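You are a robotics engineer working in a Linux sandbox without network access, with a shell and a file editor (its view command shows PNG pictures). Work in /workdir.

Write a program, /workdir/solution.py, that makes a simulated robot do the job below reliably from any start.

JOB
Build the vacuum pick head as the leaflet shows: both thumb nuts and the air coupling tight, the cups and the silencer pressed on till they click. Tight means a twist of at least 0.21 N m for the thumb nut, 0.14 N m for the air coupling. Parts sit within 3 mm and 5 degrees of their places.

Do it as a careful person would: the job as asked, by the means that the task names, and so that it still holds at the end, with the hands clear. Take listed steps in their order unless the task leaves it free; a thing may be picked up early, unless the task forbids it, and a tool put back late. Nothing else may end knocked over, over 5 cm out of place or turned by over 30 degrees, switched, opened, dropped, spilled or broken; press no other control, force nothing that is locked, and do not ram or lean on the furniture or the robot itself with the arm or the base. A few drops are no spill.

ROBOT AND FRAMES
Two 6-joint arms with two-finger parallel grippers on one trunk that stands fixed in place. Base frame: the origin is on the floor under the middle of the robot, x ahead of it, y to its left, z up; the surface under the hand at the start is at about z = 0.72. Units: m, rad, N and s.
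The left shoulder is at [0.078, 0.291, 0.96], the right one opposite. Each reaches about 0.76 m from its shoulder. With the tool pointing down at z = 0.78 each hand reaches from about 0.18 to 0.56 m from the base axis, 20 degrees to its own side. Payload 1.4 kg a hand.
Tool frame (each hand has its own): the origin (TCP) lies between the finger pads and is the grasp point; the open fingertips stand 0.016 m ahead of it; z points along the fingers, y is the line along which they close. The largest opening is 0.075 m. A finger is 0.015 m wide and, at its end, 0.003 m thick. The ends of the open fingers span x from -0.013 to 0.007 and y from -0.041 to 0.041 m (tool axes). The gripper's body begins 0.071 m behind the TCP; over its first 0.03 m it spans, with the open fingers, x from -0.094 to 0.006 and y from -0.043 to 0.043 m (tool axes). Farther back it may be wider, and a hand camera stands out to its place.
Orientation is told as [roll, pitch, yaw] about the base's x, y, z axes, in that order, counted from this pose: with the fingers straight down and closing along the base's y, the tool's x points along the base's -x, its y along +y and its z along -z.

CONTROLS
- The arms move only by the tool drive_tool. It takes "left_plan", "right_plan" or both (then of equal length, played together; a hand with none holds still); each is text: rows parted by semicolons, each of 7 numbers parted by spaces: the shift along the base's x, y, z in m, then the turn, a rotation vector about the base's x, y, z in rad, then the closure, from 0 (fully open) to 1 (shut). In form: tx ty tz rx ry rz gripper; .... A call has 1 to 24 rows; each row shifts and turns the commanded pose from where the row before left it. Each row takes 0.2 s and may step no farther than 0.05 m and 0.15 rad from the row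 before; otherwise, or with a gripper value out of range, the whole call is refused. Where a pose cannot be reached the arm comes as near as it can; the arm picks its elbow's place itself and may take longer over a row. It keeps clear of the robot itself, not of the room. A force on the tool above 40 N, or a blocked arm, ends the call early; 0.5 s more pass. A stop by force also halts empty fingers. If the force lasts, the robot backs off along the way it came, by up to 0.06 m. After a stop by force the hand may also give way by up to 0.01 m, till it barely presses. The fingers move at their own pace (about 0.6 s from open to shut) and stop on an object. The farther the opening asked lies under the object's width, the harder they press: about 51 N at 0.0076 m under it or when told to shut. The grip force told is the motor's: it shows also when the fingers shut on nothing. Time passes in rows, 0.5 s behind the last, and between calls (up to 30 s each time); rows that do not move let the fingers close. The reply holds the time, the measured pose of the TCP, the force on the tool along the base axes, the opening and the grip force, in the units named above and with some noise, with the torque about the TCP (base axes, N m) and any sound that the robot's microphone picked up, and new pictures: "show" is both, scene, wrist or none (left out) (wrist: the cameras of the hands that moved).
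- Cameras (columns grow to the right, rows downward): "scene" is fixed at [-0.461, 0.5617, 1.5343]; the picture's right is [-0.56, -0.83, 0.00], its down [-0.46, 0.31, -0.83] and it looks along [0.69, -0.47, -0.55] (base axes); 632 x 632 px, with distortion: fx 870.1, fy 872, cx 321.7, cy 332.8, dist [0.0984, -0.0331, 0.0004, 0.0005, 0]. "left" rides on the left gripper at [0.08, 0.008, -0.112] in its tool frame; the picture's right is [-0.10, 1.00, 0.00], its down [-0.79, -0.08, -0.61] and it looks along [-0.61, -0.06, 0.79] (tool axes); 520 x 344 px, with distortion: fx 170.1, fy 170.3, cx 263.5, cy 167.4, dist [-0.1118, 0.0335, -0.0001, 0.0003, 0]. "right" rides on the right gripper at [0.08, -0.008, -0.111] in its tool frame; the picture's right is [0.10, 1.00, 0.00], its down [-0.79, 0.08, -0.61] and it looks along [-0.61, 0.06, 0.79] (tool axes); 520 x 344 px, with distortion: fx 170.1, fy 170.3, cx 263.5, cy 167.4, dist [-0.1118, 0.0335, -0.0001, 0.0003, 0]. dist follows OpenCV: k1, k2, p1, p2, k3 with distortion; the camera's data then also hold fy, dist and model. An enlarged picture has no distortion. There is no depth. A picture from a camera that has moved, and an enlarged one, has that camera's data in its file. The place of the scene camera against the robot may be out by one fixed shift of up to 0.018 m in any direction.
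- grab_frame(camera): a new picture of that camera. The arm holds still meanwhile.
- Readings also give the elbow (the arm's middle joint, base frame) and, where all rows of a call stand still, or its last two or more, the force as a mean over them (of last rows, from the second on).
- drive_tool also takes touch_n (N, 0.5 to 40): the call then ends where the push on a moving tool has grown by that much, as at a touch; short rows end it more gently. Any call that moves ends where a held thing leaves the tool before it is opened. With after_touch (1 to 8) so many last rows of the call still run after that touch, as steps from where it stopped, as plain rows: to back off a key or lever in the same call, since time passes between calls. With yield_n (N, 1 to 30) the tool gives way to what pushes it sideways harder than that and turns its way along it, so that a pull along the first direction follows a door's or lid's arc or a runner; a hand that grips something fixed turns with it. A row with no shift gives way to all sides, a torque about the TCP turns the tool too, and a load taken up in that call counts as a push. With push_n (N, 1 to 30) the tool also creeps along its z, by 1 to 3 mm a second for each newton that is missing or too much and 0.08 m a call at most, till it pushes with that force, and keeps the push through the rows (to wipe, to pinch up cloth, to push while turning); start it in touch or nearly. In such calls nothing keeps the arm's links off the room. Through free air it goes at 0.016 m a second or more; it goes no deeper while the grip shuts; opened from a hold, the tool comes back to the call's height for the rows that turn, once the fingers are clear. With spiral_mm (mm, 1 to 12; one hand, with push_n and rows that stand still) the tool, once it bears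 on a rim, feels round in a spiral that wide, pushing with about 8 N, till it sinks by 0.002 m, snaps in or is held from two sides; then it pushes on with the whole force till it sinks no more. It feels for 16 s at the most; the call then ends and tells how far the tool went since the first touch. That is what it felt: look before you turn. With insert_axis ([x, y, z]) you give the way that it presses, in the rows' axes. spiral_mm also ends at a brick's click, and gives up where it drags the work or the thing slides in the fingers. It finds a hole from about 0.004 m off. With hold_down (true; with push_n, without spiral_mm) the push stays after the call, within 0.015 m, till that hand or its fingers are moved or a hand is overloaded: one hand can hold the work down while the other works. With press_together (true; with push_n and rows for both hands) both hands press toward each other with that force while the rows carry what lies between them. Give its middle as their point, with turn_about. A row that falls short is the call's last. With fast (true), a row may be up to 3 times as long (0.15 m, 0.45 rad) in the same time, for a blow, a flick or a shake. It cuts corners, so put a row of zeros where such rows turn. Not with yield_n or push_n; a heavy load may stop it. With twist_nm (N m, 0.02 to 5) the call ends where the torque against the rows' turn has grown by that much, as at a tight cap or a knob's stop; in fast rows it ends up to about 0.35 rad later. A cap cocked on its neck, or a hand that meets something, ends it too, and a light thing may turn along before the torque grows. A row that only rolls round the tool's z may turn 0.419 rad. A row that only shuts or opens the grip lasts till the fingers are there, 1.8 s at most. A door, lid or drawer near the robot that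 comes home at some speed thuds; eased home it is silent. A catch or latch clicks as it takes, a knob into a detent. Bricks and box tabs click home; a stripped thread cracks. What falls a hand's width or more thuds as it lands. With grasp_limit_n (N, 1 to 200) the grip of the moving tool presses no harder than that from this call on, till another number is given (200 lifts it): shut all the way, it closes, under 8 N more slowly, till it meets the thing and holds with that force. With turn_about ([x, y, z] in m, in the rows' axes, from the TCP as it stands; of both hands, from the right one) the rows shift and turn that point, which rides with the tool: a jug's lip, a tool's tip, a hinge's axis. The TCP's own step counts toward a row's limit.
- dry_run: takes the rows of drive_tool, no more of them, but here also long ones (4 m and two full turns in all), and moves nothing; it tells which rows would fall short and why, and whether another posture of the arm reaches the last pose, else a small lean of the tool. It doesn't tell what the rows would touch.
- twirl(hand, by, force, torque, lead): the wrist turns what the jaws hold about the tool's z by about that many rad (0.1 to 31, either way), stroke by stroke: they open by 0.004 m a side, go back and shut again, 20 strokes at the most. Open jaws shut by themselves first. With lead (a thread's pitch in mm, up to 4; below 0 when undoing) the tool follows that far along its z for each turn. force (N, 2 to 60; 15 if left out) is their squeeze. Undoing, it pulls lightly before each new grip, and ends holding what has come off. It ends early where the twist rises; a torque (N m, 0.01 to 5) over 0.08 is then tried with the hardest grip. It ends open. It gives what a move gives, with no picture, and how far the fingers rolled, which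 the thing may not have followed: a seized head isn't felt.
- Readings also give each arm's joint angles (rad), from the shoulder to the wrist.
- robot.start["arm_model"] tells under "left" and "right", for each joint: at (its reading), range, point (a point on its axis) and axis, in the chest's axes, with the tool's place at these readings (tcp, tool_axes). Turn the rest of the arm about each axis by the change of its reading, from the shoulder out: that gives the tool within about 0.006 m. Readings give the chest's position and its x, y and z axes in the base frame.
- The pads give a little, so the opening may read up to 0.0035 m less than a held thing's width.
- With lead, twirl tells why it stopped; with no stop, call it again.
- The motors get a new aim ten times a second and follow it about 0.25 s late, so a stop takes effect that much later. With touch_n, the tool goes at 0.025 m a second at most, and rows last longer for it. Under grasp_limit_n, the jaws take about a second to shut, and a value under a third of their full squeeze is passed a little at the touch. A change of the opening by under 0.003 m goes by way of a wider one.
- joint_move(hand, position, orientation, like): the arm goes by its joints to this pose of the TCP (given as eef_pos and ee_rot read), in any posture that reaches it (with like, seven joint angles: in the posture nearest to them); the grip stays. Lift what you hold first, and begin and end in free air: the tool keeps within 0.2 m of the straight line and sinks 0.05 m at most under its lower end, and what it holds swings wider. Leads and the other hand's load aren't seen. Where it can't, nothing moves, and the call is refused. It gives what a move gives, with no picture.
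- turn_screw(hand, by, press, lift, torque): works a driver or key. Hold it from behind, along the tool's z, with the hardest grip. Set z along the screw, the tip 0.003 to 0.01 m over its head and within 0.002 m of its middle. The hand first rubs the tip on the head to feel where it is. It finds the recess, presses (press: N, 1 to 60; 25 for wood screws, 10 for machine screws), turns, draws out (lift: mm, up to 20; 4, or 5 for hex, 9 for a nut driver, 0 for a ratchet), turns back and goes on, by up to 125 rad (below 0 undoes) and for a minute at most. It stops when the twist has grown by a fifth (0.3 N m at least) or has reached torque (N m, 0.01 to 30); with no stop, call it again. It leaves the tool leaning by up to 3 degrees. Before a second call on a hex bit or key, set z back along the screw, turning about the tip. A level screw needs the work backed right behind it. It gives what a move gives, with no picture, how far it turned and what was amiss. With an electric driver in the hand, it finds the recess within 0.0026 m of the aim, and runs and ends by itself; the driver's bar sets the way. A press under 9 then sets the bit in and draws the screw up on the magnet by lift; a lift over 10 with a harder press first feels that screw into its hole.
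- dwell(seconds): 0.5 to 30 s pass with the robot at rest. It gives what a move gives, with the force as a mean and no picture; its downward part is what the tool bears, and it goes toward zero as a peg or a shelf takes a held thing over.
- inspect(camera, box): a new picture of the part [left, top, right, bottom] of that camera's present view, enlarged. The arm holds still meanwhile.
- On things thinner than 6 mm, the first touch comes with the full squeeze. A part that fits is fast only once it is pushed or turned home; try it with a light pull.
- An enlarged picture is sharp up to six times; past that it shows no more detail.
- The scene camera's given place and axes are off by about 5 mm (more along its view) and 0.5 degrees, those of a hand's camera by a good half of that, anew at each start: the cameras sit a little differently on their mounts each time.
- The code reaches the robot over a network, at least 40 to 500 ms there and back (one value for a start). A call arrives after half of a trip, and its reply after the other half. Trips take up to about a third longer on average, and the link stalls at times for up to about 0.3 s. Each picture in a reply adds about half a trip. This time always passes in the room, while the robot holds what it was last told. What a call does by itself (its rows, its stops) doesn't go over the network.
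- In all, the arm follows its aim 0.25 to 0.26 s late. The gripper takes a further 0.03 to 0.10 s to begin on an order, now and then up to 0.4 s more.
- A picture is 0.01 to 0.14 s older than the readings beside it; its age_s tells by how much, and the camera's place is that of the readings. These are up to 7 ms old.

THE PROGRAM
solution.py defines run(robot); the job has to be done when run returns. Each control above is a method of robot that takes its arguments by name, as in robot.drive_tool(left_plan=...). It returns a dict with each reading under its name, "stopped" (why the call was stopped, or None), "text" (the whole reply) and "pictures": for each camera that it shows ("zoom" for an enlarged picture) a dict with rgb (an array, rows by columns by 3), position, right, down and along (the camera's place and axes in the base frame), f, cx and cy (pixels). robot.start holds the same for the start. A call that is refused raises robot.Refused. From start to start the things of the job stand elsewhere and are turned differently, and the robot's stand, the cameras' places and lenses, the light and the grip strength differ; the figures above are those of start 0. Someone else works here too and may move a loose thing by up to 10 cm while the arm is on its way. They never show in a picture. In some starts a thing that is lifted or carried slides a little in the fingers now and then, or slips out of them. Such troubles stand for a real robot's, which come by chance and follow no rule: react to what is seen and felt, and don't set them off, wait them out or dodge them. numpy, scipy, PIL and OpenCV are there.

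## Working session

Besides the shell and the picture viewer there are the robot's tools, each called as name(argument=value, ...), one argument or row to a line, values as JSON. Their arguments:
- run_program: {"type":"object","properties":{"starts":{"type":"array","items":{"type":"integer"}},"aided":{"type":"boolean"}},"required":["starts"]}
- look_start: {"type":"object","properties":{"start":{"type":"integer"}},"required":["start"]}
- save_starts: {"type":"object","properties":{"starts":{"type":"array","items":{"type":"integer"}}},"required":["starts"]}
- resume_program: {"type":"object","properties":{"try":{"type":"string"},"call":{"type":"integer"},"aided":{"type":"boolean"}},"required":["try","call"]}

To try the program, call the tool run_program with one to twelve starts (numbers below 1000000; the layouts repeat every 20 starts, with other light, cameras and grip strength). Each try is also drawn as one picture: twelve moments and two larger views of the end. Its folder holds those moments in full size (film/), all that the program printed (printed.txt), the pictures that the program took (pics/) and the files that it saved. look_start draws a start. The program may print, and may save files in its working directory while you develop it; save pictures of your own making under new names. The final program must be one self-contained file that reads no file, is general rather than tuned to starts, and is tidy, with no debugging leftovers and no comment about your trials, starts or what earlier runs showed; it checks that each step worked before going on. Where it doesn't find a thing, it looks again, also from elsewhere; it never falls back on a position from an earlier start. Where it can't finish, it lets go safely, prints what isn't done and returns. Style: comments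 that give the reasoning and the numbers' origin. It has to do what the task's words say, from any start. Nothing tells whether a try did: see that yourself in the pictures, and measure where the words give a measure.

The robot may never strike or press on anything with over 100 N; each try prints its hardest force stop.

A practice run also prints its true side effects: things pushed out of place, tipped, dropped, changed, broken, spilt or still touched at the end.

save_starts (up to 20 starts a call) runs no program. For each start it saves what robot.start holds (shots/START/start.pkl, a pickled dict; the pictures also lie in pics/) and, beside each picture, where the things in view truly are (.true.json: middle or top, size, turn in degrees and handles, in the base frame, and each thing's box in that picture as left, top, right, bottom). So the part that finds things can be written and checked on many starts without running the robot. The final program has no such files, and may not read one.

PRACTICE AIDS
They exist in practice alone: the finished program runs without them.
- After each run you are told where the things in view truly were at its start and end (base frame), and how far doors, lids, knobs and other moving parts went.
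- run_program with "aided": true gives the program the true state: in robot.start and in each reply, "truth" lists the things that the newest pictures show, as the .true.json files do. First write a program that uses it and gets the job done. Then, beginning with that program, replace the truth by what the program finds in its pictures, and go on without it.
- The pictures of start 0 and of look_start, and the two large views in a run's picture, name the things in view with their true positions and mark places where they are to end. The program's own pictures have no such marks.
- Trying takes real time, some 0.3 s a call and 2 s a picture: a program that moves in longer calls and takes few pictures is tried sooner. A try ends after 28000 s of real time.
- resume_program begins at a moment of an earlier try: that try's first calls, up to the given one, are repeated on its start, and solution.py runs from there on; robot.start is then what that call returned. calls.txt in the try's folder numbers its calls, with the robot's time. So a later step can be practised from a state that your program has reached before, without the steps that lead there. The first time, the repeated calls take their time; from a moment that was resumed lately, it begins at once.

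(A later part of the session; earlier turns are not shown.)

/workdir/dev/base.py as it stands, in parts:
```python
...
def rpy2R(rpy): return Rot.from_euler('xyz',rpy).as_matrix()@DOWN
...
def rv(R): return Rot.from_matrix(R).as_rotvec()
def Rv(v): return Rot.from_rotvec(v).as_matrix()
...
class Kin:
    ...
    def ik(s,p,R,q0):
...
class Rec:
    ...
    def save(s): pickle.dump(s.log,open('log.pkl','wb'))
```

run_program(
  starts=[0],
  aided=true,
)

```text
start 0: the program ran to its end; ended at 92 s after 97 calls; force stops 0; side effects: none; picture: runs/004_start0/film.png
truly, at the start (base frame, m): vacuum manifold middle [0.42, -0.013, 0.749], turned -92.0 degrees; brass stem middle [0.325, 0.308, 0.759], turned -103.0 degrees; brass stem middle [0.314, 0.259, 0.759], turned -103.0 degrees; brass stem middle [0.392, 0.293, 0.759], turned 161.0 degrees; brass stem middle [0.362, 0.248, 0.759], turned -103.0 degrees; brass stem middle [0.433, 0.273, 0.759], turned 150.0 degrees; brass stem middle [0.411, 0.236, 0.759], turned -103.0 degrees; keeper plate middle [0.294, -0.051, 0.74], turned -95.0 degrees; suction cup middle [0.377, -0.239, 0.744], turned -90.0 degrees; suction cup middle [0.377, -0.289, 0.744], turned -90.0 degrees; suction cup middle [0.427, -0.239, 0.744], turned -90.0 degrees; suction cup middle [0.427, -0.289, 0.744], turned -90.0 degrees; suction cup middle [0.477, -0.239, 0.744], turned -90.0 degrees; suction cup middle [0.47, -0.28, 0.744], turned -123.0 degrees; thumb nut middle [0.527, -0.239, 0.739], turned -90.0 degrees; thumb nut middle [0.527, -0.289, 0.739], turned -90.0 degrees
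truly, at the end (base frame, m): vacuum manifold middle [0.42, -0.013, 0.749], turned -92.0 degrees; brass stem middle [0.325, 0.308, 0.759], turned -103.0 degrees; brass stem middle [0.314, 0.259, 0.759], turned -103.0 degrees; brass stem middle [0.392, 0.293, 0.759], turned 161.0 degrees; brass stem middle [0.362, 0.248, 0.759], turned -103.0 degrees; brass stem middle [0.433, 0.273, 0.759], turned 150.0 degrees; brass stem middle [0.411, 0.236, 0.759], turned -103.0 degrees; keeper plate middle [0.294, -0.051, 0.74], turned -95.0 degrees; suction cup middle [0.377, -0.239, 0.744], turned -90.0 degrees; suction cup middle [0.377, -0.289, 0.744], turned -90.0 degrees; suction cup middle [0.427, -0.239, 0.744], turned -90.0 degrees; suction cup middle [0.427, -0.289, 0.744], turned -90.0 degrees; suction cup middle [0.477, -0.239, 0.744], turned -90.0 degrees; suction cup middle [0.47, -0.28, 0.744], turned -123.0 degrees; thumb nut middle [0.527, -0.239, 0.739], turned -90.0 degrees; thumb nut middle [0.527, -0.289, 0.739], turned -90.0 degrees
clock: 2.0
left_eef_pos: [0.4402, 0.0612, 0.8297]
left_ee_rot: [0.0, 0.002, -0.544]
left_force: [-8.9, 6.5, -0.4]
left_moment: [-0.08, 0.01, 0.06]
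left_gripper_width: 0.0752
left_gripper_force: 0.0
left_joint angles: [0.559, 1.007, 0.0, 0.927, 1.21, 1.569, 0.014]
left_elbow: [0.2654, 0.1697, 1.1008]
right_eef_pos: [0.2623, -0.4623, 0.9884]
right_ee_rot: [-0.014, 0.005, -0.002]
right_force: [-0.3, 0.8, -0.8]
right_moment: [0.03, -0.01, 0.03]
right_gripper_width: 0.075
right_gripper_force: 0.1
right_joint angles: [-0.574, 0.084, 0.0, 1.705, 1.349, 1.585, -0.574]
right_elbow: [0.0965, -0.3243, 1.2248]
left joints allow a turn about the tool's z of: [2.094, -2.094]
chest position: [-0.0, 0.0001, 0.96]
chest axes: [[1.0, 0.0, 0.0], [0.0, 1.0, 0.0], [0.0, 0.0, 1.0]]
dict_keys(['stopped', 'text', 'clock', 'left_eef_pos', 'left_ee_rot', 'left_force', 'left_moment', 'left_gripper_width', 'left_gripper_force', 'left_joint angles', 'left_elbow', 'right_eef_pos', 'right_ee_rot', 'right_force', 'right_moment', 'right_gripper_width', 'right_gripper_force', 'right_joint angles', 'right_elbow', "left joints allow a turn about the tool's z of", 'chest position', 'chest axes', 'truth', 'pictures', 'tag', 'cmd'])
clock: 5.4
left_eef_pos: [0.4407, 0.0608, 0.8299]
left_ee_rot: [-0.002, 0.0, -0.543]
left_force: [-2.4, 2.4, 0.2]
left_mean force: [-2.49, 1.89, -0.34]
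left_moment: [0.01, 0.01, 0.06]
left_gripper_width: 0.0752
left_gripper_force: 0.0
left_joint angles: [0.559, 1.007, 0.0, 0.927, 1.206, 1.569, 0.016]
left_elbow: [0.2654, 0.1697, 1.1008]
right_eef_pos: [0.2624, -0.4624, 0.9884]
right_ee_rot: [-0.014, 0.005, -0.002]
right_force: [0.4, -0.1, -0.1]
right_mean force: [-0.18, 0.0, -0.05]
right_moment: [-0.03, 0.01, 0.0]
right_gripper_width: 0.075
right_gripper_force: 0.1
right_joint angles: [-0.574, 0.084, 0.0, 1.705, 1.349, 1.585, -0.574]
right_elbow: [0.0965, -0.3243, 1.2248]
chest position: [-0.0, 0.0001, 0.96]
chest axes: [[1.0, 0.0, 0.0], [0.0, 1.0, 0.0], [0.0, 0.0, 1.0]]
t 37.31554436683655
left hand would fall short: row 1, 2 (row 1: the arm can't take that pose from this posture; short by 0.085 m and 0.0 rad; no clear posture reaches the last pose from here)
t 58.1306471824646
```

```bash
cd /workdir/dev; python3 -c "
from base import *
L=pickle.load(open('../runs/004_start0/log.pkl','rb'))
np.set_printoptions(suppress=True,precision=1,linewidth=150)
p0=None
for n,k,r in L[1:]:
    if n=='drive_tool' and r['tag'] in('step','pose'):
        c=r['cmd']['left']
        if p0 is None:p0=np.array([.44,.06,.83])
        print(r['clock'],(c[0]-p0)*1e3,(np.array(r['left_eef_pos'])-p0)*1e3,'err',(np.array(r['left_eef_pos'])-c[0])*1e3,rv(rpy2R(r['left_ee_rot'])@c[1].T)*1e3,r['left_force'])
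from PIL import Image
Z=[r['pictures']['zoom']['rgb'] for n,k,r in L[1:] if n=='inspect']
W=[r['pictures']['left']['rgb'] for n,k,r in L[1:] if n=='drive_tool' and 'left' in r.get('pictures',{})]
Image.fromarray(np.vstack([np.hstack([W[i],Z[i][:344],W[i+1],Z[i+1][:344]]) for i in range(0,8,2)])).save('../view/e1.png')
" | awk 'NR<=24 || NR>72 || NR%2==0'
```

```text
6.3 [2. 0. 0.] [3.5 0.6 0.8] err [1.5 0.6 0.8] [-4.3 -3.2  7. ] [0.1, -0.6, 1.8]
7.2 [4. 0. 0.] [ 4.4 -0.9  1.8] err [ 0.4 -0.9  1.8] [-3.3 -1.5  5. ] [-7.4, 4.9, -0.6]
8.1 [6. 0. 0.] [ 6.8 -0.3  1. ] err [ 0.8 -0.3  1. ] [-3.3 -1.5  4. ] [-7.3, 3.7, -0.3]
9.0 [8. 0. 0.] [ 8.3 -1.   0.7] err [ 0.3 -1.   0.7] [-4.3 -3.2  2. ] [-3.0, 2.0, 0.4]
9.8 [10.  0.  0.] [10.7 -1.8  2.2] err [ 0.7 -1.8  2.2] [-5.4 -4.9  2. ] [1.4, -1.8, -0.6]
10.8 [12.  0.  0.] [11.5 -1.3  1.5] err [-0.5 -1.3  1.5] [-3.8 -2.4  2. ] [-7.1, 3.4, -0.9]
11.7 [10.  0.  0.] [11.2 -1.5  1.3] err [ 1.2 -1.5  1.3] [-3.8 -2.4  2. ] [1.4, -1.1, -0.5]
12.6 [8. 0. 0.] [ 7.4  0.  -2.2] err [-0.6  0.  -2.2] [3.  8.7 0. ] [10.8, -6.9, -0.4]
13.5 [6. 0. 0.] [ 4.5  0.9 -4.2] err [-1.5  0.9 -4.2] [ 5.6 13.   1. ] [3.8, -1.9, -0.5]
14.4 [4. 0. 0.] [ 3.1  1.3 -3.3] err [-0.9  1.3 -3.3] [ 4.6 11.3  0. ] [3.5, -1.7, 0.5]
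15.3 [2. 0. 0.] [ 1.3  2.1 -3.5] err [-0.7  2.1 -3.5] [ 5.6 13.   0. ] [3.5, -2.3, -0.6]
16.2 [0. 0. 0.] [-1.5  2.3 -3.5] err [-1.5  2.3 -3.5] [ 6.7 14.7  0. ] [-1.7, 2.3, -0.2]
17.1 [-2.  0.  0.] [-2.4  1.6 -2.7] err [-0.4  1.6 -2.7] [ 5.6 13.   0. ] [2.8, -1.1, 0.5]
18.1 [-4.  0.  0.] [-5.5  3.2 -4.2] err [-1.5  3.2 -4.2] [ 7.2 15.5  0. ] [-8.6, 4.3, -1.2]
19.0 [-6.  0.  0.] [-6.8  2.1 -3.3] err [-0.8  2.1 -3.3] [ 4.6 11.3  0. ] [6.1, -4.3, 0.9]
19.9 [-8.  0.  0.] [-9.   2.5 -3.4] err [-1.   2.5 -3.4] [ 5.6 13.   0. ] [2.6, -1.8, -1.3]
20.8 [-10.   0.   0.] [-10.5   1.8  -2.7] err [-0.5  1.8 -2.7] [ 4.6 11.3  0. ] [12.0, -6.2, -0.5]
21.7 [-12.   0.   0.] [-12.9   2.   -3.7] err [-0.9  2.  -3.7] [ 5.6 13.   0. ] [2.8, -1.2, -0.4]
22.7 [-10.   0.   0.] [-11.2   2.9  -2.7] err [-1.2  2.9 -2.7] [ 5.6 13.   4. ] [-9.4, 5.4, -0.8]
23.6 [-8.  0.  0.] [-7.9  0.2  0.5] err [0.1 0.2 0.5] [-2.7 -0.7  2. ] [-2.4, 1.1, -1.0]
24.5 [-6.  0.  0.] [-5.6  0.3  1.4] err [0.4 0.3 1.4] [-2.7 -0.7  4. ] [-11.1, 6.5, -0.5]
25.4 [-4.  0.  0.] [-4.2 -1.4  1.3] err [-0.2 -1.4  1.3] [-4.3 -3.2  4. ] [-3.7, 1.7, -0.2]
26.4 [-2.  0.  0.] [-1.4 -1.1  1.8] err [ 0.6 -1.1  1.8] [-4.3 -3.2  2. ] [-4.5, 1.6, 0.2]
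27.3 [0. 0. 0.] [-0.3 -1.7  1.4] err [-0.3 -1.7  1.4] [-4.3 -3.2  2. ] [-2.2, 1.3, -0.5]
29.1 [0. 4. 0.] [-0.1  2.4 -0.8] err [-0.1 -1.6 -0.8] [-0.7  2.7  2. ] [1.1, -0.7, 0.2]
30.9 [0. 8. 0.] [-1.5  8.3 -2.8] err [-1.5  0.3 -2.8] [ 4.6 11.3  2. ] [10.8, -7.8, -0.5]
32.7 [ 0. 12.  0.] [-1.2 12.2 -3.2] err [-1.2  0.2 -3.2] [ 5.4 10.8  4. ] [8.8, -5.7, -0.2]
34.5 [0. 8. 0.] [ 0.   9.1 -0.7] err [ 0.   1.1 -0.7] [0.9 5.3 0. ] [-4.5, 4.0, -1.5]
36.3 [0. 4. 0.] [0.5 4.5 1.4] err [0.5 0.5 1.4] [-2.8 -0.7 -0. ] [-9.8, 6.5, -1.2]
38.1 [0. 0. 0.] [0.7 0.1 1.4] err [0.7 0.1 1.4] [-3.3 -1.5 -2. ] [-2.5, 2.3, 0.1]
40.0 [ 0. -4.  0.] [ 1.7 -3.3  1.8] err [1.7 0.7 1.8] [-4.3 -3.2 -0. ] [-2.4, 1.0, 0.2]
41.8 [ 0. -8.  0.] [ 0.9 -7.6  0.8] err [0.9 0.4 0.8] [-2.8 -0.7 -0. ] [-5.0, 3.2, -0.1]
43.7 [  0. -12.   0.] [  2.3 -11.7   2.5] err [2.3 0.3 2.5] [-4.5 -5.4 -0. ] [3.2, -2.5, -0.1]
45.5 [ 0. -8.  0.] [ 1.4 -8.2  0.1] err [ 1.4 -0.2  0.1] [-0.7  2.7  6. ] [9.3, -6.0, -0.1]
47.3 [ 0. -4.  0.] [-1.6 -4.4 -3.6] err [-1.6 -0.4 -3.6] [ 5.6 13.   4. ] [2.6, -1.5, 0.7]
49.1 [0. 0. 0.] [-1.7 -0.3 -3.2] err [-1.7 -0.3 -3.2] [ 5.6 13.   2. ] [2.0, -1.4, 0.1]
50.9 [0. 0. 4.] [-1.6  0.1 -0.8] err [-1.6  0.1 -4.8] [ 4.6 11.3  2. ] [-1.5, 0.4, -1.5]
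52.7 [0. 0. 8.] [-0.8 -0.5  3.1] err [-0.8 -0.5 -4.9] [3.  8.7 2. ] [-0.9, 1.3, -1.0]
54.5 [ 0.  0. 12.] [-1.3  0.4  7.1] err [-1.3  0.4 -4.9] [ 4.6 11.3  2. ] [-8.4, 5.7, -2.5]
56.3 [0. 0. 8.] [-1.5 -0.1  5.7] err [-1.5 -0.1 -2.3] [3.5 9.6 2. ] [-7.1, 4.9, -0.7]
58.1 [0. 0. 4.] [-0.2 -0.8  5.3] err [-0.2 -0.8  1.3] [-0.1  3.6  2. ] [3.3, -2.1, 1.0]
59.9 [0. 0. 0.] [-0.4 -0.5  1.6] err [-0.4 -0.5  1.6] [-0.1  3.6  2. ] [5.1, -3.5, 1.2]
61.7 [ 0.  0. -4.] [-0.3 -0.7 -1.8] err [-0.3 -0.7  2.2] [-1.7  1.   2. ] [0.7, -1.6, 0.3]
63.7 [ 0.  0. -8.] [-0.8 -0.8 -5.2] err [-0.8 -0.8  2.8] [-0.7  2.7  2. ] [-9.9, 5.4, 0.5]
65.5 [  0.   0. -12.] [ 0.6 -1.4 -7.1] err [ 0.6 -1.4  4.9] [-4.3 -3.2  2. ] [-0.4, -0.2, 0.4]
67.3 [ 0.  0. -8.] [ 0.3 -1.2 -6.6] err [ 0.3 -1.2  1.4] [-3.3 -1.5  2. ] [-3.3, 1.3, 0.7]
69.1 [ 0.  0. -4.] [ 0.5 -1.  -3.6] err [ 0.5 -1.   0.4] [-2.7 -0.7  2. ] [-2.8, 2.2, -1.1]
70.9 [0. 0. 0.] [-0.4 -0.2 -2.3] err [-0.4 -0.2 -2.3] [0.4 4.5 2. ] [-2.7, 1.7, 0.0]
73.1 [  0.   0. -30.] [  0.9  -1.7 -26.3] err [ 0.9 -1.7  3.7] [-4.3 -3.2  2. ] [4.9, -2.8, 1.4]
75.8 [  0.   0. -30.] [ -0.6  -0.6 -33.3] err [-0.6 -0.6 -3.3] [1.4 9.7 2.8] [3.9, -2.3, -0.5]
78.9 [  0.   0. -30.] [  0.6   0.6 -28.7] err [0.6 0.6 1.3] [-2. -5. -3.] [-7.0, 3.6, 0.2]
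82.8 [  0.   0. -30.] [  0.2   1.1 -32.1] err [ 0.2  1.1 -2.1] [4.4 2.3 7. ] [4.7, -3.2, -0.1]
85.7 [ 10. -90. -30.] [  8.2 -89.8 -31. ] err [-1.8  0.2 -1. ] [-0.1 13.2 -2.6] [-7.5, 7.0, -0.2]
88.4 [  10. -120.  -30.] [   9.  -118.3  -35. ] err [-1.   1.7 -5. ] [ 3.9 12.8  6.1] [-2.2, 2.1, -0.4]
91.5 [ 0.  0. 30.] [ 0.   0.1 31.7] err [0.  0.1 1.7] [-6.2 -4.4 -5. ] [7.5, -6.2, 0.3]
```

View /workdir/view/e1.png

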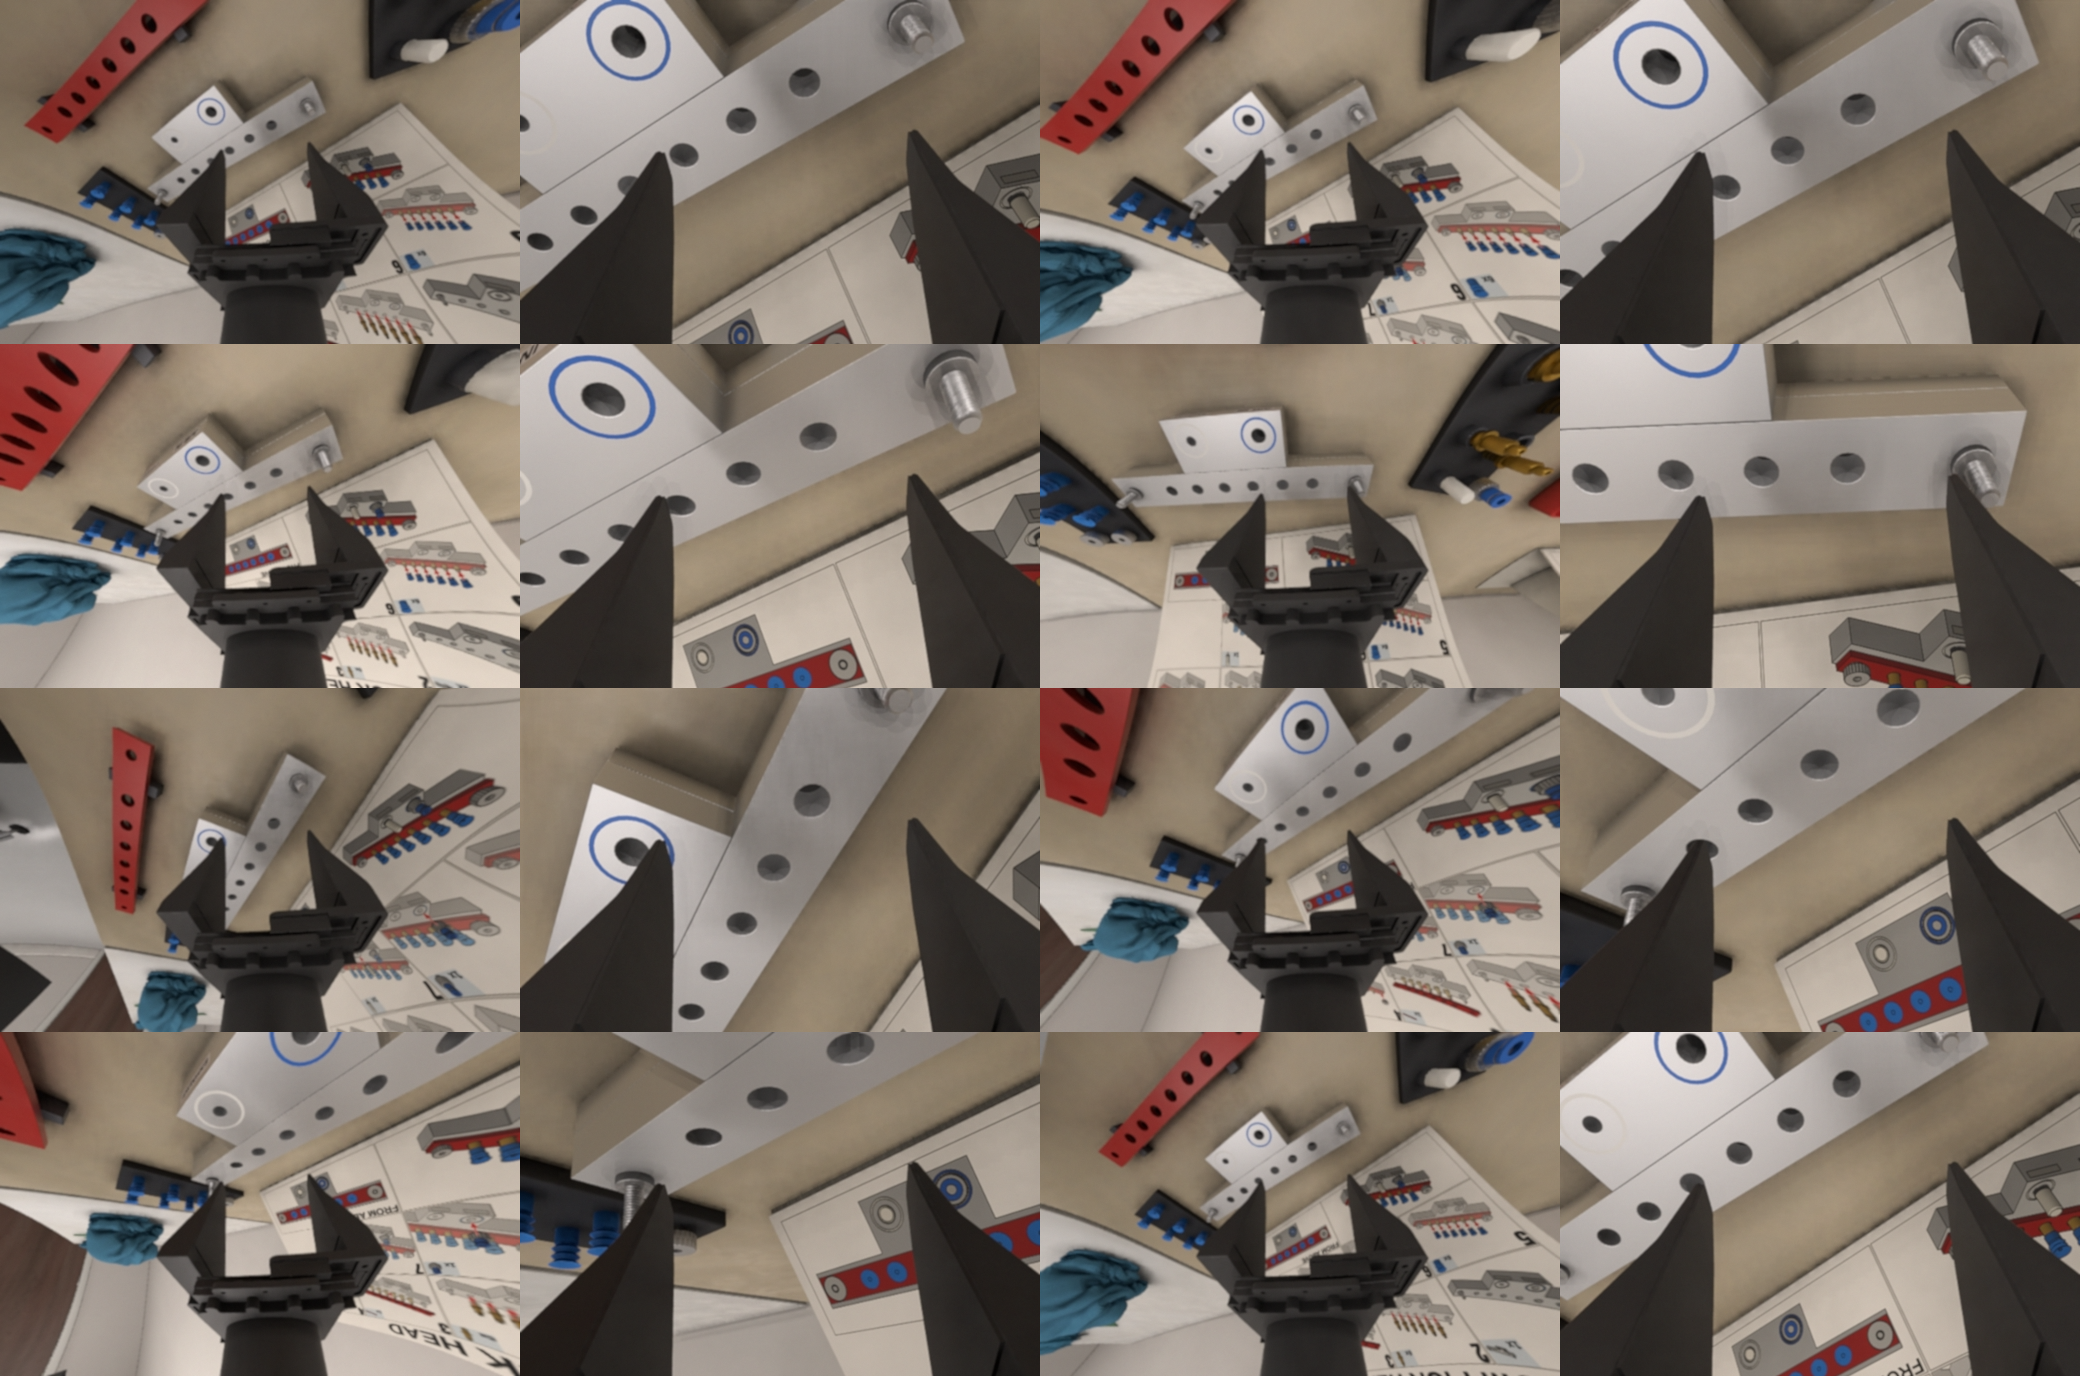

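```bash
cd /workdir/dev; cat > a1.py <<'E'
from base import *
import sys
import matplotlib
E
python3 -c "import matplotlib; print(matplotlib.__version__)"; python3 -c "
from base import *
L=pickle.load(open('../runs/004_start0/log.pkl','rb'))
np.set_printoptions(suppress=True,precision=1,linewidth=170)
K=Kin(L[0][2],'left')
q0=None
for n,k,r in L[1:]:
    if n=='drive_tool' and r['tag'] in('step','pose'):
        c=r['cmd']['left']; qr=np.array(r['left_joint angles'])[J]
        qc,_=K.ik(c[0],c[1],qr); qm,_=K.ik(np.array(r['left_eef_pos']),rpy2R(r['left_ee_rot']),qr)
        if q0 is None:q0=qc
        print('%.1f'%r['clock'],(qc-q0)[:5]*1e3,'e',(qr-qc)*1e3,'chk %.1f'%(np.abs(qm-qr).max()*1e3))
" | awk 'NR<=24 || NR>48'
```

```text
6.3 [0. 0. 0. 0. 0.] e [-3.1 -2.9  1.2 -3.9 -1.7  4. ] chk 0.9
7.2 [ -2.1  10.4 -19.8   9.4   0. ] e [-1.  -1.4 -5.   2.7 -1.7  4.1] chk 1.4
8.1 [ -4.3  21.2 -40.3  19.1   0. ] e [-0.8 -0.1 -5.6  1.  -1.7  3.3] chk 1.0
9.0 [ -6.4  32.3 -61.4  29.2   0. ] e [-0.7 -2.2  1.6 -3.1 -1.7  3.4] chk 1.3
9.8 [ -8.5  43.7 -83.4  39.6   0. ] e [ 1.4 -1.7 -7.5  1.4 -1.7  3.5] chk 1.7
10.8 [ -10.5   55.6 -106.2   50.5    0. ] e [ 2.4 -4.6  3.3 -0.5 -1.7  3.5] chk 2.2
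11.7 [ -8.5  43.7 -83.4  39.6   0. ] e [  0.4   5.3 -16.5   7.4  -1.7   3.5] chk 1.0
12.6 [ -6.4  32.3 -61.4  29.2   0. ] e [ -0.7  11.8 -13.4  10.9  -1.7   1.4] chk 1.4
13.5 [ -4.3  21.2 -40.3  19.1   0. ] e [ -0.8  13.9 -10.6   8.   -1.7  -0.7] chk 4.2
14.4 [ -2.1  10.4 -19.8   9.4   0. ] e [-1.  12.6 -8.   9.7 -1.7 -2.9] chk 2.6
15.3 [ 0. -0.  0. -0. -0.] e [-3.1 13.1 -8.8 10.1 -1.7 -3. ] chk 0.9
16.2 [  2.2 -10.2  19.2  -9.1  -0. ] e [-3.3 11.2 -4.1  8.2 -1.7 -3.2] chk 0.9
17.1 [  4.3 -20.1  38.  -17.9  -0. ] e [ -2.4  14.1 -13.8  12.   -1.7  -4.3] chk 2.2
18.1 [  6.5 -29.7  56.2 -26.4  -0. ] e [-4.6 12.8 -4.  10.5 -1.7 -4.5] chk 4.5
19.0 [  8.7 -39.2  73.9 -34.8  -0. ] e [-3.8 10.3 -4.8  6.8 -1.7 -4.7] chk 2.9
19.9 [ 10.9 -48.4  91.3 -42.8  -0. ] e [-4.  10.5 -4.1  7.9 -1.7 -3.9] chk 1.8
20.8 [ 13.1 -57.5 108.2 -50.7  -0. ] e [-4.3  9.6 -5.1  6.8 -1.7 -4.1] chk 2.1
21.7 [ 15.4 -66.4 124.8 -58.4  -0. ] e [-3.5 12.4 -6.6  9.5 -1.7 -2.4] chk 2.6
22.7 [ 13.1 -57.5 108.2 -50.7  -0. ] e [-4.3  5.6  2.9  4.8 -1.7 -2.1] chk 2.8
23.6 [ 10.9 -48.4  91.3 -42.8  -0. ] e [-2.  -3.5  2.9 -3.1 -1.7  0.1] chk 1.0
24.5 [  8.7 -39.2  73.9 -34.8  -0. ] e [-1.8 -1.7 -0.8  0.8 -1.7  2.3] chk 1.2
25.4 [  6.5 -29.7  56.2 -26.4  -0. ] e [ 0.4 -4.2  3.  -3.5 -1.7  4.5] chk 1.2
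26.4 [  4.3 -20.1  38.  -17.9  -0. ] e [ 0.6 -1.9 -4.8  2.  -1.7  2.7] chk 0.9
27.3 [  2.2 -10.2  19.2  -9.1  -0. ] e [ 1.7 -2.8 -0.1 -1.8 -1.7  4.8] chk 2.1
50.0 [  2.2 -11.6  14.   -2.4  -0. ] e [ 1.7 12.7 -6.8  8.4 -1.7  3.8] chk 1.6
50.9 [  2.2 -12.9   8.5   4.4  -0. ] e [-0.3 14.  -3.4  1.7 -1.7  3.8] chk 1.5
51.8 [  2.2 -14.2   3.   11.2  -0. ] e [-0.3 13.3 -4.8  1.8 -1.7  3.8] chk 1.9
52.7 [  2.2 -15.4  -2.7  18.1  -0. ] e [ 1.7 14.5 -6.1  0.9 -1.7  3.8] chk 1.0
53.6 [  2.2 -16.6  -8.5  25.1  -0. ] e [-0.3 13.6 -5.3  2.  -1.7  1.8] chk 1.0
54.5 [  2.2 -17.6 -14.5  32.1  -0. ] e [-0.3 12.7 -3.3  1.9 -1.7  1.8] chk 1.1
55.4 [  2.2 -16.6  -8.5  25.1  -0. ] e [-0.3 11.6 -9.3  6.  -1.7  1.8] chk 2.5
56.3 [  2.2 -15.4  -2.7  18.1  -0. ] e [ 1.7  9.5 -6.1  7.9 -1.7  1.8] chk 1.1
57.2 [  2.2 -14.2   3.   11.2  -0. ] e [  1.7   8.3 -11.8   8.8  -1.7   1.8] chk 2.1
58.1 [  2.2 -12.9   8.5   4.4  -0. ] e [  1.7   5.  -15.4  12.7  -1.7   1.8] chk 1.0
59.0 [  2.2 -11.6  14.   -2.4  -0. ] e [  1.7   5.7 -13.8  14.4  -1.7   1.8] chk 3.3
59.9 [  2.2 -10.2  19.2  -9.1  -0. ] e [ -0.3   2.2 -11.1  12.2  -1.7   1.8] chk 0.8
60.8 [  2.2  -8.7  24.4 -15.7  -0. ] e [ 1.7  2.7 -9.2 11.8 -1.7  1.8] chk 2.3
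61.7 [  2.2  -7.1  29.4 -22.3  -0. ] e [ 1.7 -0.8 -8.3  8.4 -1.7  1.8] chk 1.5
62.6 [  2.2  -5.5  34.4 -28.9  -0. ] e [  1.7  -0.5 -13.2  13.   -1.7   3.8] chk 1.4
63.7 [  2.2  -3.8  39.1 -35.4  -0. ] e [  1.7  -1.2 -10.   12.5  -1.7   3.8] chk 1.0
64.6 [  2.2  -2.   43.8 -41.8  -0. ] e [  1.7  -2.9 -10.7   9.9  -1.7   3.8] chk 2.3
65.5 [  2.2  -0.2  48.4 -48.2  -0. ] e [  1.7  -4.8 -12.2  13.3  -1.7   3.8] chk 1.6
66.4 [  2.2  -2.   43.8 -41.8  -0. ] e [ 1.7 -2.9 -9.7  7.9 -1.7  3.8] chk 1.9
67.3 [  2.2  -3.8  39.1 -35.4  -0. ] e [-0.3 -1.2 -6.   3.5 -1.7  1.8] chk 1.2
68.2 [  2.2  -5.5  34.4 -28.9  -0. ] e [-0.3  2.5 -8.2  6.  -1.7  1.8] chk 3.1
69.1 [  2.2  -7.1  29.4 -22.3  -0. ] e [-0.3  4.2 -8.3  2.4 -1.7  1.8] chk 1.9
70.0 [  2.2  -8.7  24.4 -15.7  -0. ] e [-0.3  5.7 -5.2  1.8 -1.7  1.8] chk 3.1
70.9 [  2.2 -10.2  19.2  -9.1  -0. ] e [-0.3  7.2 -4.1  0.2 -1.7  1.8] chk 2.4
73.1 [   2.2   19.    84.4 -103.4   -0. ] e [ 1.7 -4.9 -9.3  7.5 -1.7  3.8] chk 2.9
75.8 [   3.6 -288.6  646.1 -657.5    4. ] e [ 0.3 11.7 -8.   4.6 -1.7  4. ] chk 1.1
78.9 [ -44.9  -13.6  146.8 -133.2   -0. ] e [-0.2 -6.4  4.4 -3.7  2.3 -4.1] chk 2.6
82.8 [  49.5  -10.7  141.3 -130.6    0. ] e [-2.6  7.8 -7.1  4.7  2.3  7.5] chk 3.7
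85.7 [ 142.3  -42.6  192.8 -450.2    0.7] e [-0.4  4.7 -7.7 13.3 -7.4 -0.2] chk 1.9
88.4 [ 184.9 -214.8  598.9 -984.1   -2.8] e [-3.   9.9 -0.7  3.1 -3.8  6.3] chk 1.1
91.5 [  2.2 -23.3 -75.4  98.6  -0. ] e [ -2.3 -12.7  13.5  -9.6  -3.7  -5.2] chk 1.5Traceback (most recent call last):
  File "<string>", line 1, in <module>
    import matplotlib; print(matplotlib.__version__)
    ^^^^^^^^^^^^^^^^^
ModuleNotFoundError: No module named 'matplotlib'
```

```bash
cd /workdir/dev; cat > vis0.py <<'E'
import numpy as np, cv2, pickle
from PIL import Image
def proj(p,X):
    X=np.asarray(X,float)-p['position']
    x=X@p['right'];y=X@p['down'];z=X@p['along'];x=x/z;y=y/z
    if 'dist' in p:
        k1,k2,p1,p2,k3=p['dist'];r2=x*x+y*y;d=1+k1*r2+k2*r2*r2+k3*r2**3
        x,y=x*d+2*p1*x*y+p2*(r2+2*x*x),y*d+p1*(r2+2*y*y)+2*p2*x*y
    return np.stack([p['f']*x+p['cx'],p.get('fy',p['f'])*y+p['cy']],-1)
def ortho(p,c,yaw,z,w,h,res):
    u=np.array([np.cos(yaw),np.sin(yaw),0]);v=np.array([-u[1],u[0],0])
    a,b=np.meshgrid(np.arange(-w/2,w/2,res),-np.arange(-h/2,h/2,res))
    X=np.array([c[0],c[1],z])+a[...,None]*u+b[...,None]*v
    m=proj(p,X).astype(np.float32)
    return cv2.remap(p['rgb'],m[...,0],m[...,1],cv2.INTER_CUBIC)
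E
python3 -c "
from vis0 import *
P=pickle.load(open('../runs/003_start7/z.pkl','rb'))
o=0
for i in (2,3,5,0):
    a=ortho(P[i],(.529,.012),np.radians(83),.754,.32,.12,.0002)
    o=a if i==2 else np.where(o.sum(2,keepdims=True)>0,o,a)
def grid(o):
    for x in range(0,o.shape[1],50): cv2.line(o,(x,0),(x,12 if x%250!=50 else 30),(255,0,0),1)
    for y in range(0,o.shape[0],50): cv2.line(o,(0,y),(20,y),(255,0,0),1)
    return o
S=pickle.load(open('../shots/7/start.pkl','rb'))['pictures']['scene']
o2=ortho(S,(.529,.012),np.radians(83),.754,.32,.12,.0002)
o3=ortho(S,(.419,.02),np.radians(-93),.744,.32,.06,.0002)
Image.fromarray(np.vstack([grid(o),grid(o2),grid(o3)])).save('../view/o.png')
"
```

```text
(no output)
```

View /workdir/view/o.png

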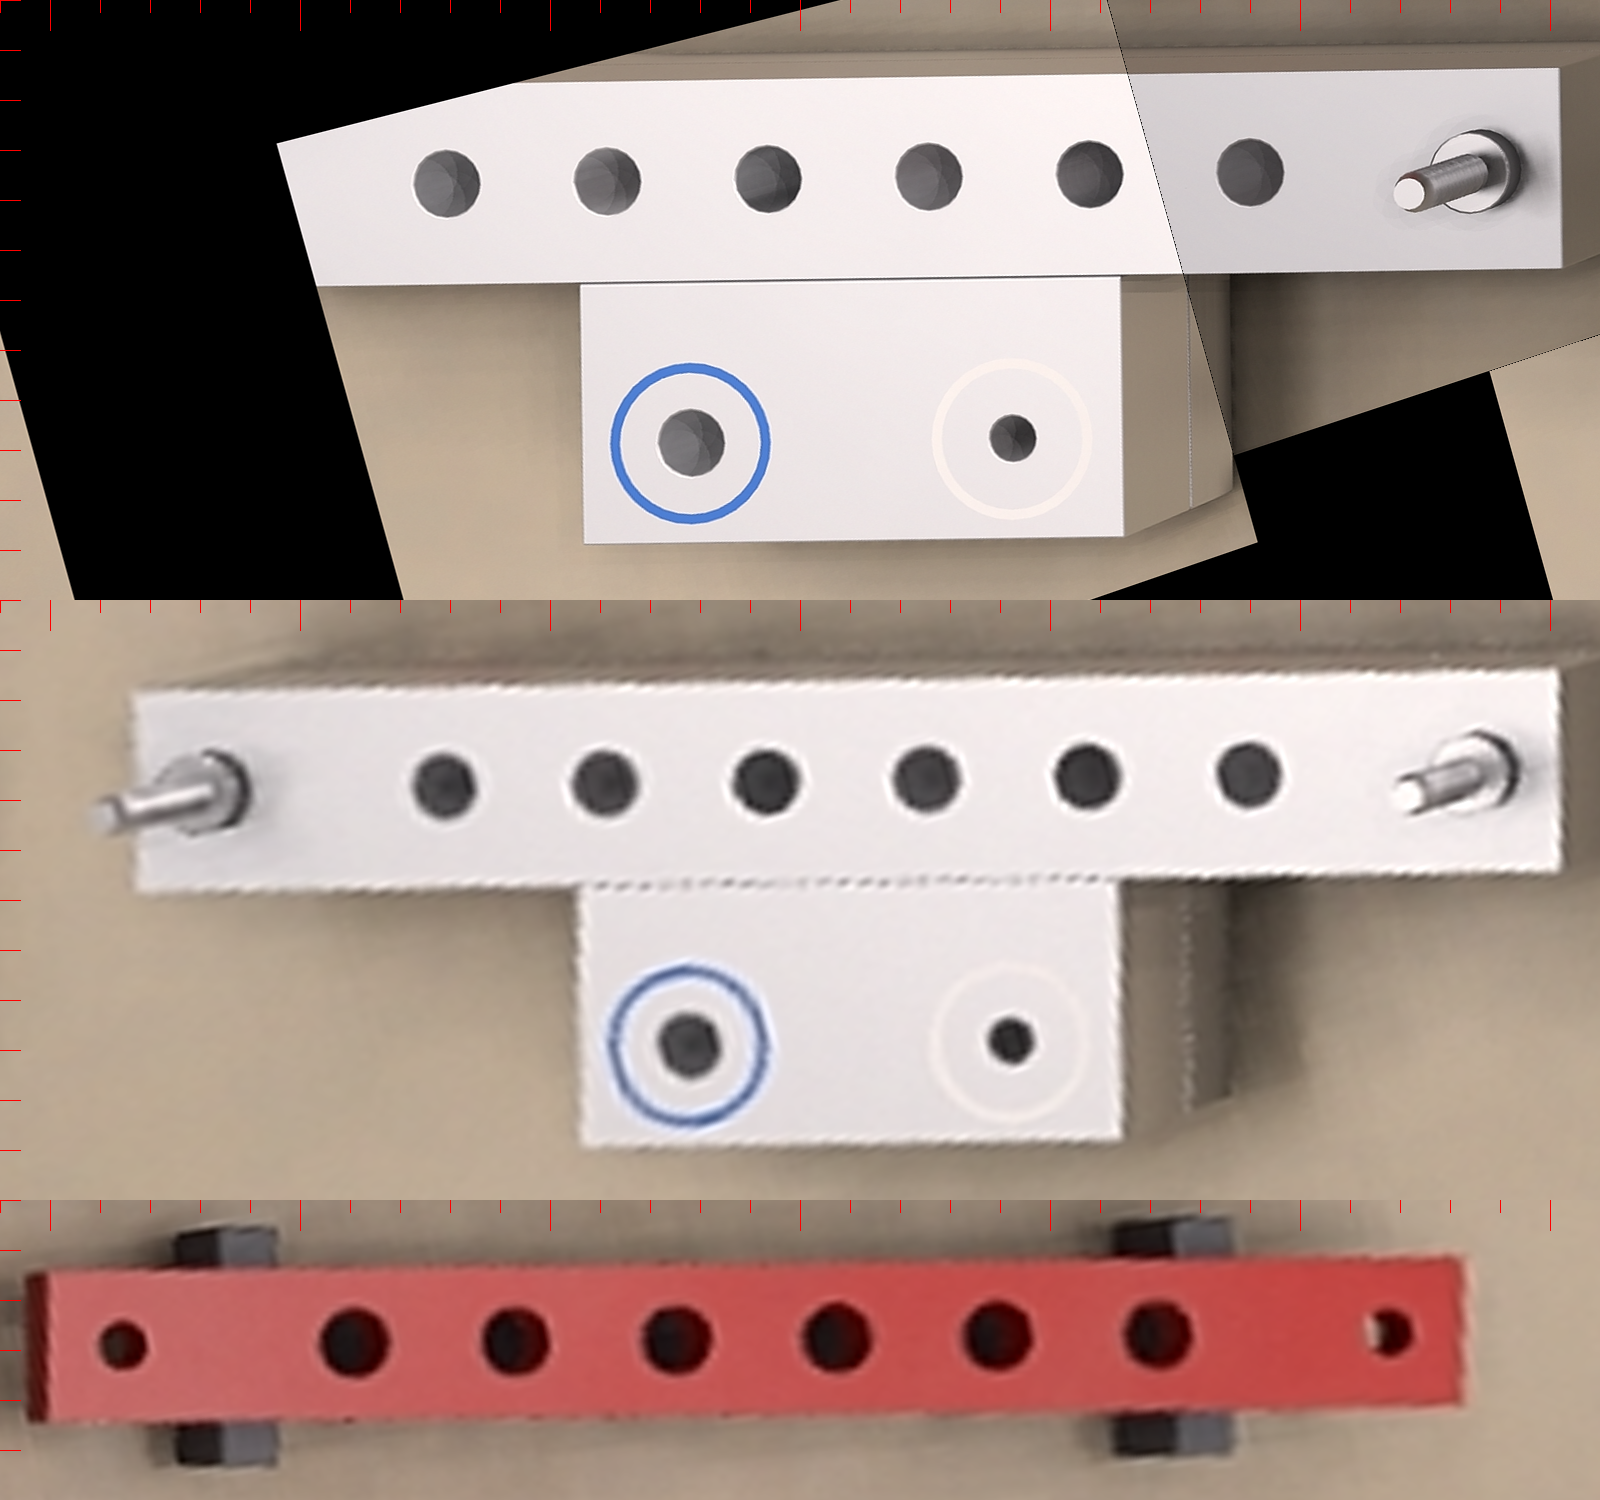

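```bash
cd /workdir/dev; cat > fit0.py <<'E'
from base import *
from vis0 import *
from scipy.ndimage import map_coordinates
HX=[-.08,-.048,-.016,.016,.048,.08]
def circle(c,r,n,pol):
    a=np.arange(n)*2*np.pi/n
    N=np.c_[np.cos(a),np.sin(a),0*a]
    return np.c_[np.array(c)+r*N,N,np.full(n,pol)]
def line(a,b,nrm,pol,step=.003):
    a=np.array(a);b=np.array(b);n=max(2,int(np.linalg.norm(b-a)/step))
    t=(np.arange(n)+.5)/n
    return np.c_[a+t[:,None]*(b-a),np.tile(nrm,(n,1)),np.full(n,pol)]
MAN=np.vstack([circle((x,0,0),.0066,24,1) for x in HX]+[circle((-.032,-.052,0),.0066,24,1),circle((.032,-.052,0),.0046,20,1),circle((-.032,-.052,0),.016,40,1),circle((-.032,-.052,0),.014,40,-1),
  line((-.142,.02,0),(.142,.02,0),(0,1,0),0),line((-.142,-.02,0),(-.054,-.02,0),(0,-1,0),0),line((.142,-.02,0),(.054,-.02,0),(0,-1,0),0),line((-.054,-.072,0),(.054,-.072,0),(0,-1,0),0),
  line((-.054,-.072,0),(-.054,-.02,0),(-1,0,0),0),line((.054,-.072,0),(.054,-.02,0),(1,0,0),0),line((.142,-.02,0),(.142,.02,0),(1,0,0),0),line((-.142,-.02,0),(-.142,.02,0),(-1,0,0),0)])
def camT(p):
    T=np.eye(4);T[:3,:3]=Rot.from_matrix(np.c_[p['right'],p['down'],p['along']]).as_matrix();T[:3,3]=p['position'];return T
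def mk(R,t):
    T=np.eye(4);T[:3,:3]=R;T[:3,3]=t;return T
inv=np.linalg.inv
def px(p,T,X):
    Y=X@T[:3,:3].T+T[:3,3]
    return Y[:,:2]/Y[:,2:]*p['f']+[p['cx'],p['cy']]
def coarse(p,T):
    g=cv2.GaussianBlur(p['rgb'].astype(np.float32),(0,0),1).mean(2)
    C=np.array([(x,0,0) for x in HX]+[(-.032,-.052,0),(.032,-.052,0)])
    r=np.array([.0066]*7+[.0046]);a=np.arange(8)*np.pi/4;N=np.c_[np.cos(a),np.sin(a),0*a]
    In=(C[:,None]+N*r[:,None,None]*.55).reshape(-1,3);Out=(C[:,None]+N*r[:,None,None]*1.5).reshape(-1,3)
    best=(-1,None)
    for yw in np.radians([-6,-3,0,3,6]):
      for dz in (-.012,-.006,0,.006,.012):
        for dx in np.arange(-.015,.016,.002):
          for dy in np.arange(-.02,.021,.002):
            T2=T@mk(Rv([0,0,yw]),[dx,dy,dz])
            s=lambda X:map_coordinates(g,px(p,T2,X)[:,::-1].T,order=1,cval=np.nan).reshape(8,8)
            d=np.nan_to_num(np.clip((s(Out)-s(In)).min(1),0,40)).sum()
            if d>best[0]:best=(d,T2)
    return best[1]
def refine(p,T,M,ranges=(8,5,3,2,2),show=None):
    img=cv2.GaussianBlur(p['rgb'].astype(np.float32),(0,0),.8)
    lum=img.mean(2);grey=(img[...,2]-img[...,0])/(lum+20)*300
    dark=cv2.dilate((lum<62).astype(np.uint8),np.ones((3,3)))
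    big=cv2.dilate(cv2.morphologyEx(dark,cv2.MORPH_OPEN,np.ones((41,41))),np.ones((15,15)))
    for rg in ranges:
        X=M[:,:3];u=px(p,T,X);tg=px(p,T,X+np.cross(M[:,3:6],[0,0,1])*1e-4)-u
        n=np.c_[tg[:,1],-tg[:,0]];n/=np.linalg.norm(n,axis=1)[:,None]
        n*=np.sign(((px(p,T,X+M[:,3:6]*1e-4)-u)*n).sum(1))[:,None]
        s=np.arange(-rg-1,rg+1.01,.5);S=u[:,None]+s[None,:,None]*n[:,None]
        sm=lambda I:map_coordinates(I,[S[...,1],S[...,0]],order=1,cval=np.nan)
        gl=np.gradient(sm(lum),.5,axis=1);gg=np.gradient(sm(grey),.5,axis=1)
        G=np.where(M[:,6:7]==0,np.hypot(gl,gg)*(gg<0),gl*M[:,6:7])
        ok=np.isfinite(G).all(1)&(map_coordinates(big,u[:,::-1].T,order=0)==0);G=np.nan_to_num(G)
        i=G[:,1:-1].argmax(1)+1;k=np.arange(len(i));a,b,c=G[k,i-1],G[k,i],G[k,i+1]
        ok&=(b>3)&(b>=a)&(b>=c)
        d=s[i]+.25*(a-c)/np.minimum(a-2*b+c,-1e-6)
        tgt=u+n*d[:,None]
        for it in range(4):
            u=px(p,T,X);r=((tgt-u)*n).sum(1)
            Jc=np.stack([((px(p,T@(mk(Rv(e[3:]),e[:3])),X)-u)*n).sum(1)/1e-6 for e in np.eye(6)*1e-6],1)
            w=ok/(1+(r/(rg/5))**2)**2
            H=Jc.T@(Jc*w[:,None]);x=np.linalg.solve(H+np.diag([1e2]*3+[1]*3),Jc.T@(w*r))
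            T=T@mk(Rv(x[3:]),x[:3])
    good=ok&(np.abs(r)<1)
    if show is not None:
        im=cv2.resize(p['rgb'],None,fx=2,fy=2,interpolation=cv2.INTER_CUBIC)
        for q,g_ in zip(u,good):
            if abs(q).max()<2000: cv2.circle(im,tuple(int(round(v)) for v in (q*2+.5)),1,(0,255,0) if g_ else (255,0,0),-1)
        show.append(im)
    return T,good.sum(),np.sqrt((r[good]**2).mean())
def manT(c,yaw):
    R=Rv([0,0,np.radians(yaw)]);return mk(R,np.array([c[0],c[1],.754])+R@[0,.026,0])
if __name__=='__main__':
    np.set_printoptions(suppress=True,precision=1,linewidth=170)
    L=pickle.load(open('../runs/004_start0/log.pkl','rb'))
    TM=manT([.42,-.013],-92);show=[]
    for n,k,r in L[1:]:
        if n=='drive_tool': last=r
        if n=='inspect':
            p=r['pictures']['zoom'];C=camT(p)
            T=coarse(p,inv(C)@TM);T,ng,rms=refine(p,T,MAN,show=show)
            Ct=TM@inv(T);H=mk(rpy2R(last['left_ee_rot']),last['left_eef_pos']);Ht=Ct@inv(C)@H
            print(ng,'%.2f'%rms,'dp',(Ht[:3,3]-H[:3,3])*1e3,'rot base',np.degrees(rv(Ht[:3,:3]@H[:3,:3].T)),'rot tool',np.degrees(rv(H[:3,:3].T@Ht[:3,:3])),np.array(last['left_joint angles'])[J]*10)
    Image.fromarray(np.vstack([np.hstack(show[0:2]),np.hstack(show[4:7:2])])).save('../view/o.png')
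E
python3 fit0.py
```

```text
306 0.37 dp [-1.5 -1.1  1.6] rot base [ 0.6 -1.7  1.9] rot tool [-1.3 -1.1 -1.9] [ 5.6 10.1  9.3 12.1 15.7  0.1]
267 0.35 dp [-2.4 -2.4  2.2] rot base [ 0.5 -1.5  1.7] rot tool [-1.2 -1.  -1.7] [ 5.6 10.3  9.8 11.2 15.7  0.2]
285 0.40 dp [-3.4 -0.9  2.6] rot base [ 0.  -1.1  1.9] rot tool [-1.1 -1.  -1.6] [ 5.6  7.4 15.5  5.6 15.7  0.2]
217 0.39 dp [-1.3 -3.6  1.8] rot base [ 0.7 -1.6  1.6] rot tool [-0.7 -1.6 -1.6] [ 5.2 10.  10.6 10.8 15.7  5.1]
286 0.34 dp [-2.3  0.4  2.7] rot base [ 0.9 -1.6  2.1] rot tool [-1.8  0.1 -2.1] [ 6.1 10.1 10.4 10.9 15.7 -4.8]
166 0.35 dp [-3.4 -0.5  1.4] rot base [ 0.4 -1.   2.4] rot tool [-1.6 -0.5 -2. ] [ 7.   9.8 10.9  7.8 15.6  0. ]
134 0.43 dp [-4.2  0.8  1.4] rot base [-0.5 -0.3  1.9] rot tool [-0.9 -0.6 -1.7] [ 7.4  8.1 15.1  2.4 15.6  0. ]
332 0.38 dp [-2.5 -3.   2.2] rot base [ 0.7 -1.5  1.8] rot tool [-1.4 -0.9 -1.7] [ 5.6  9.8  8.5 13.1 15.7  0.1]
```

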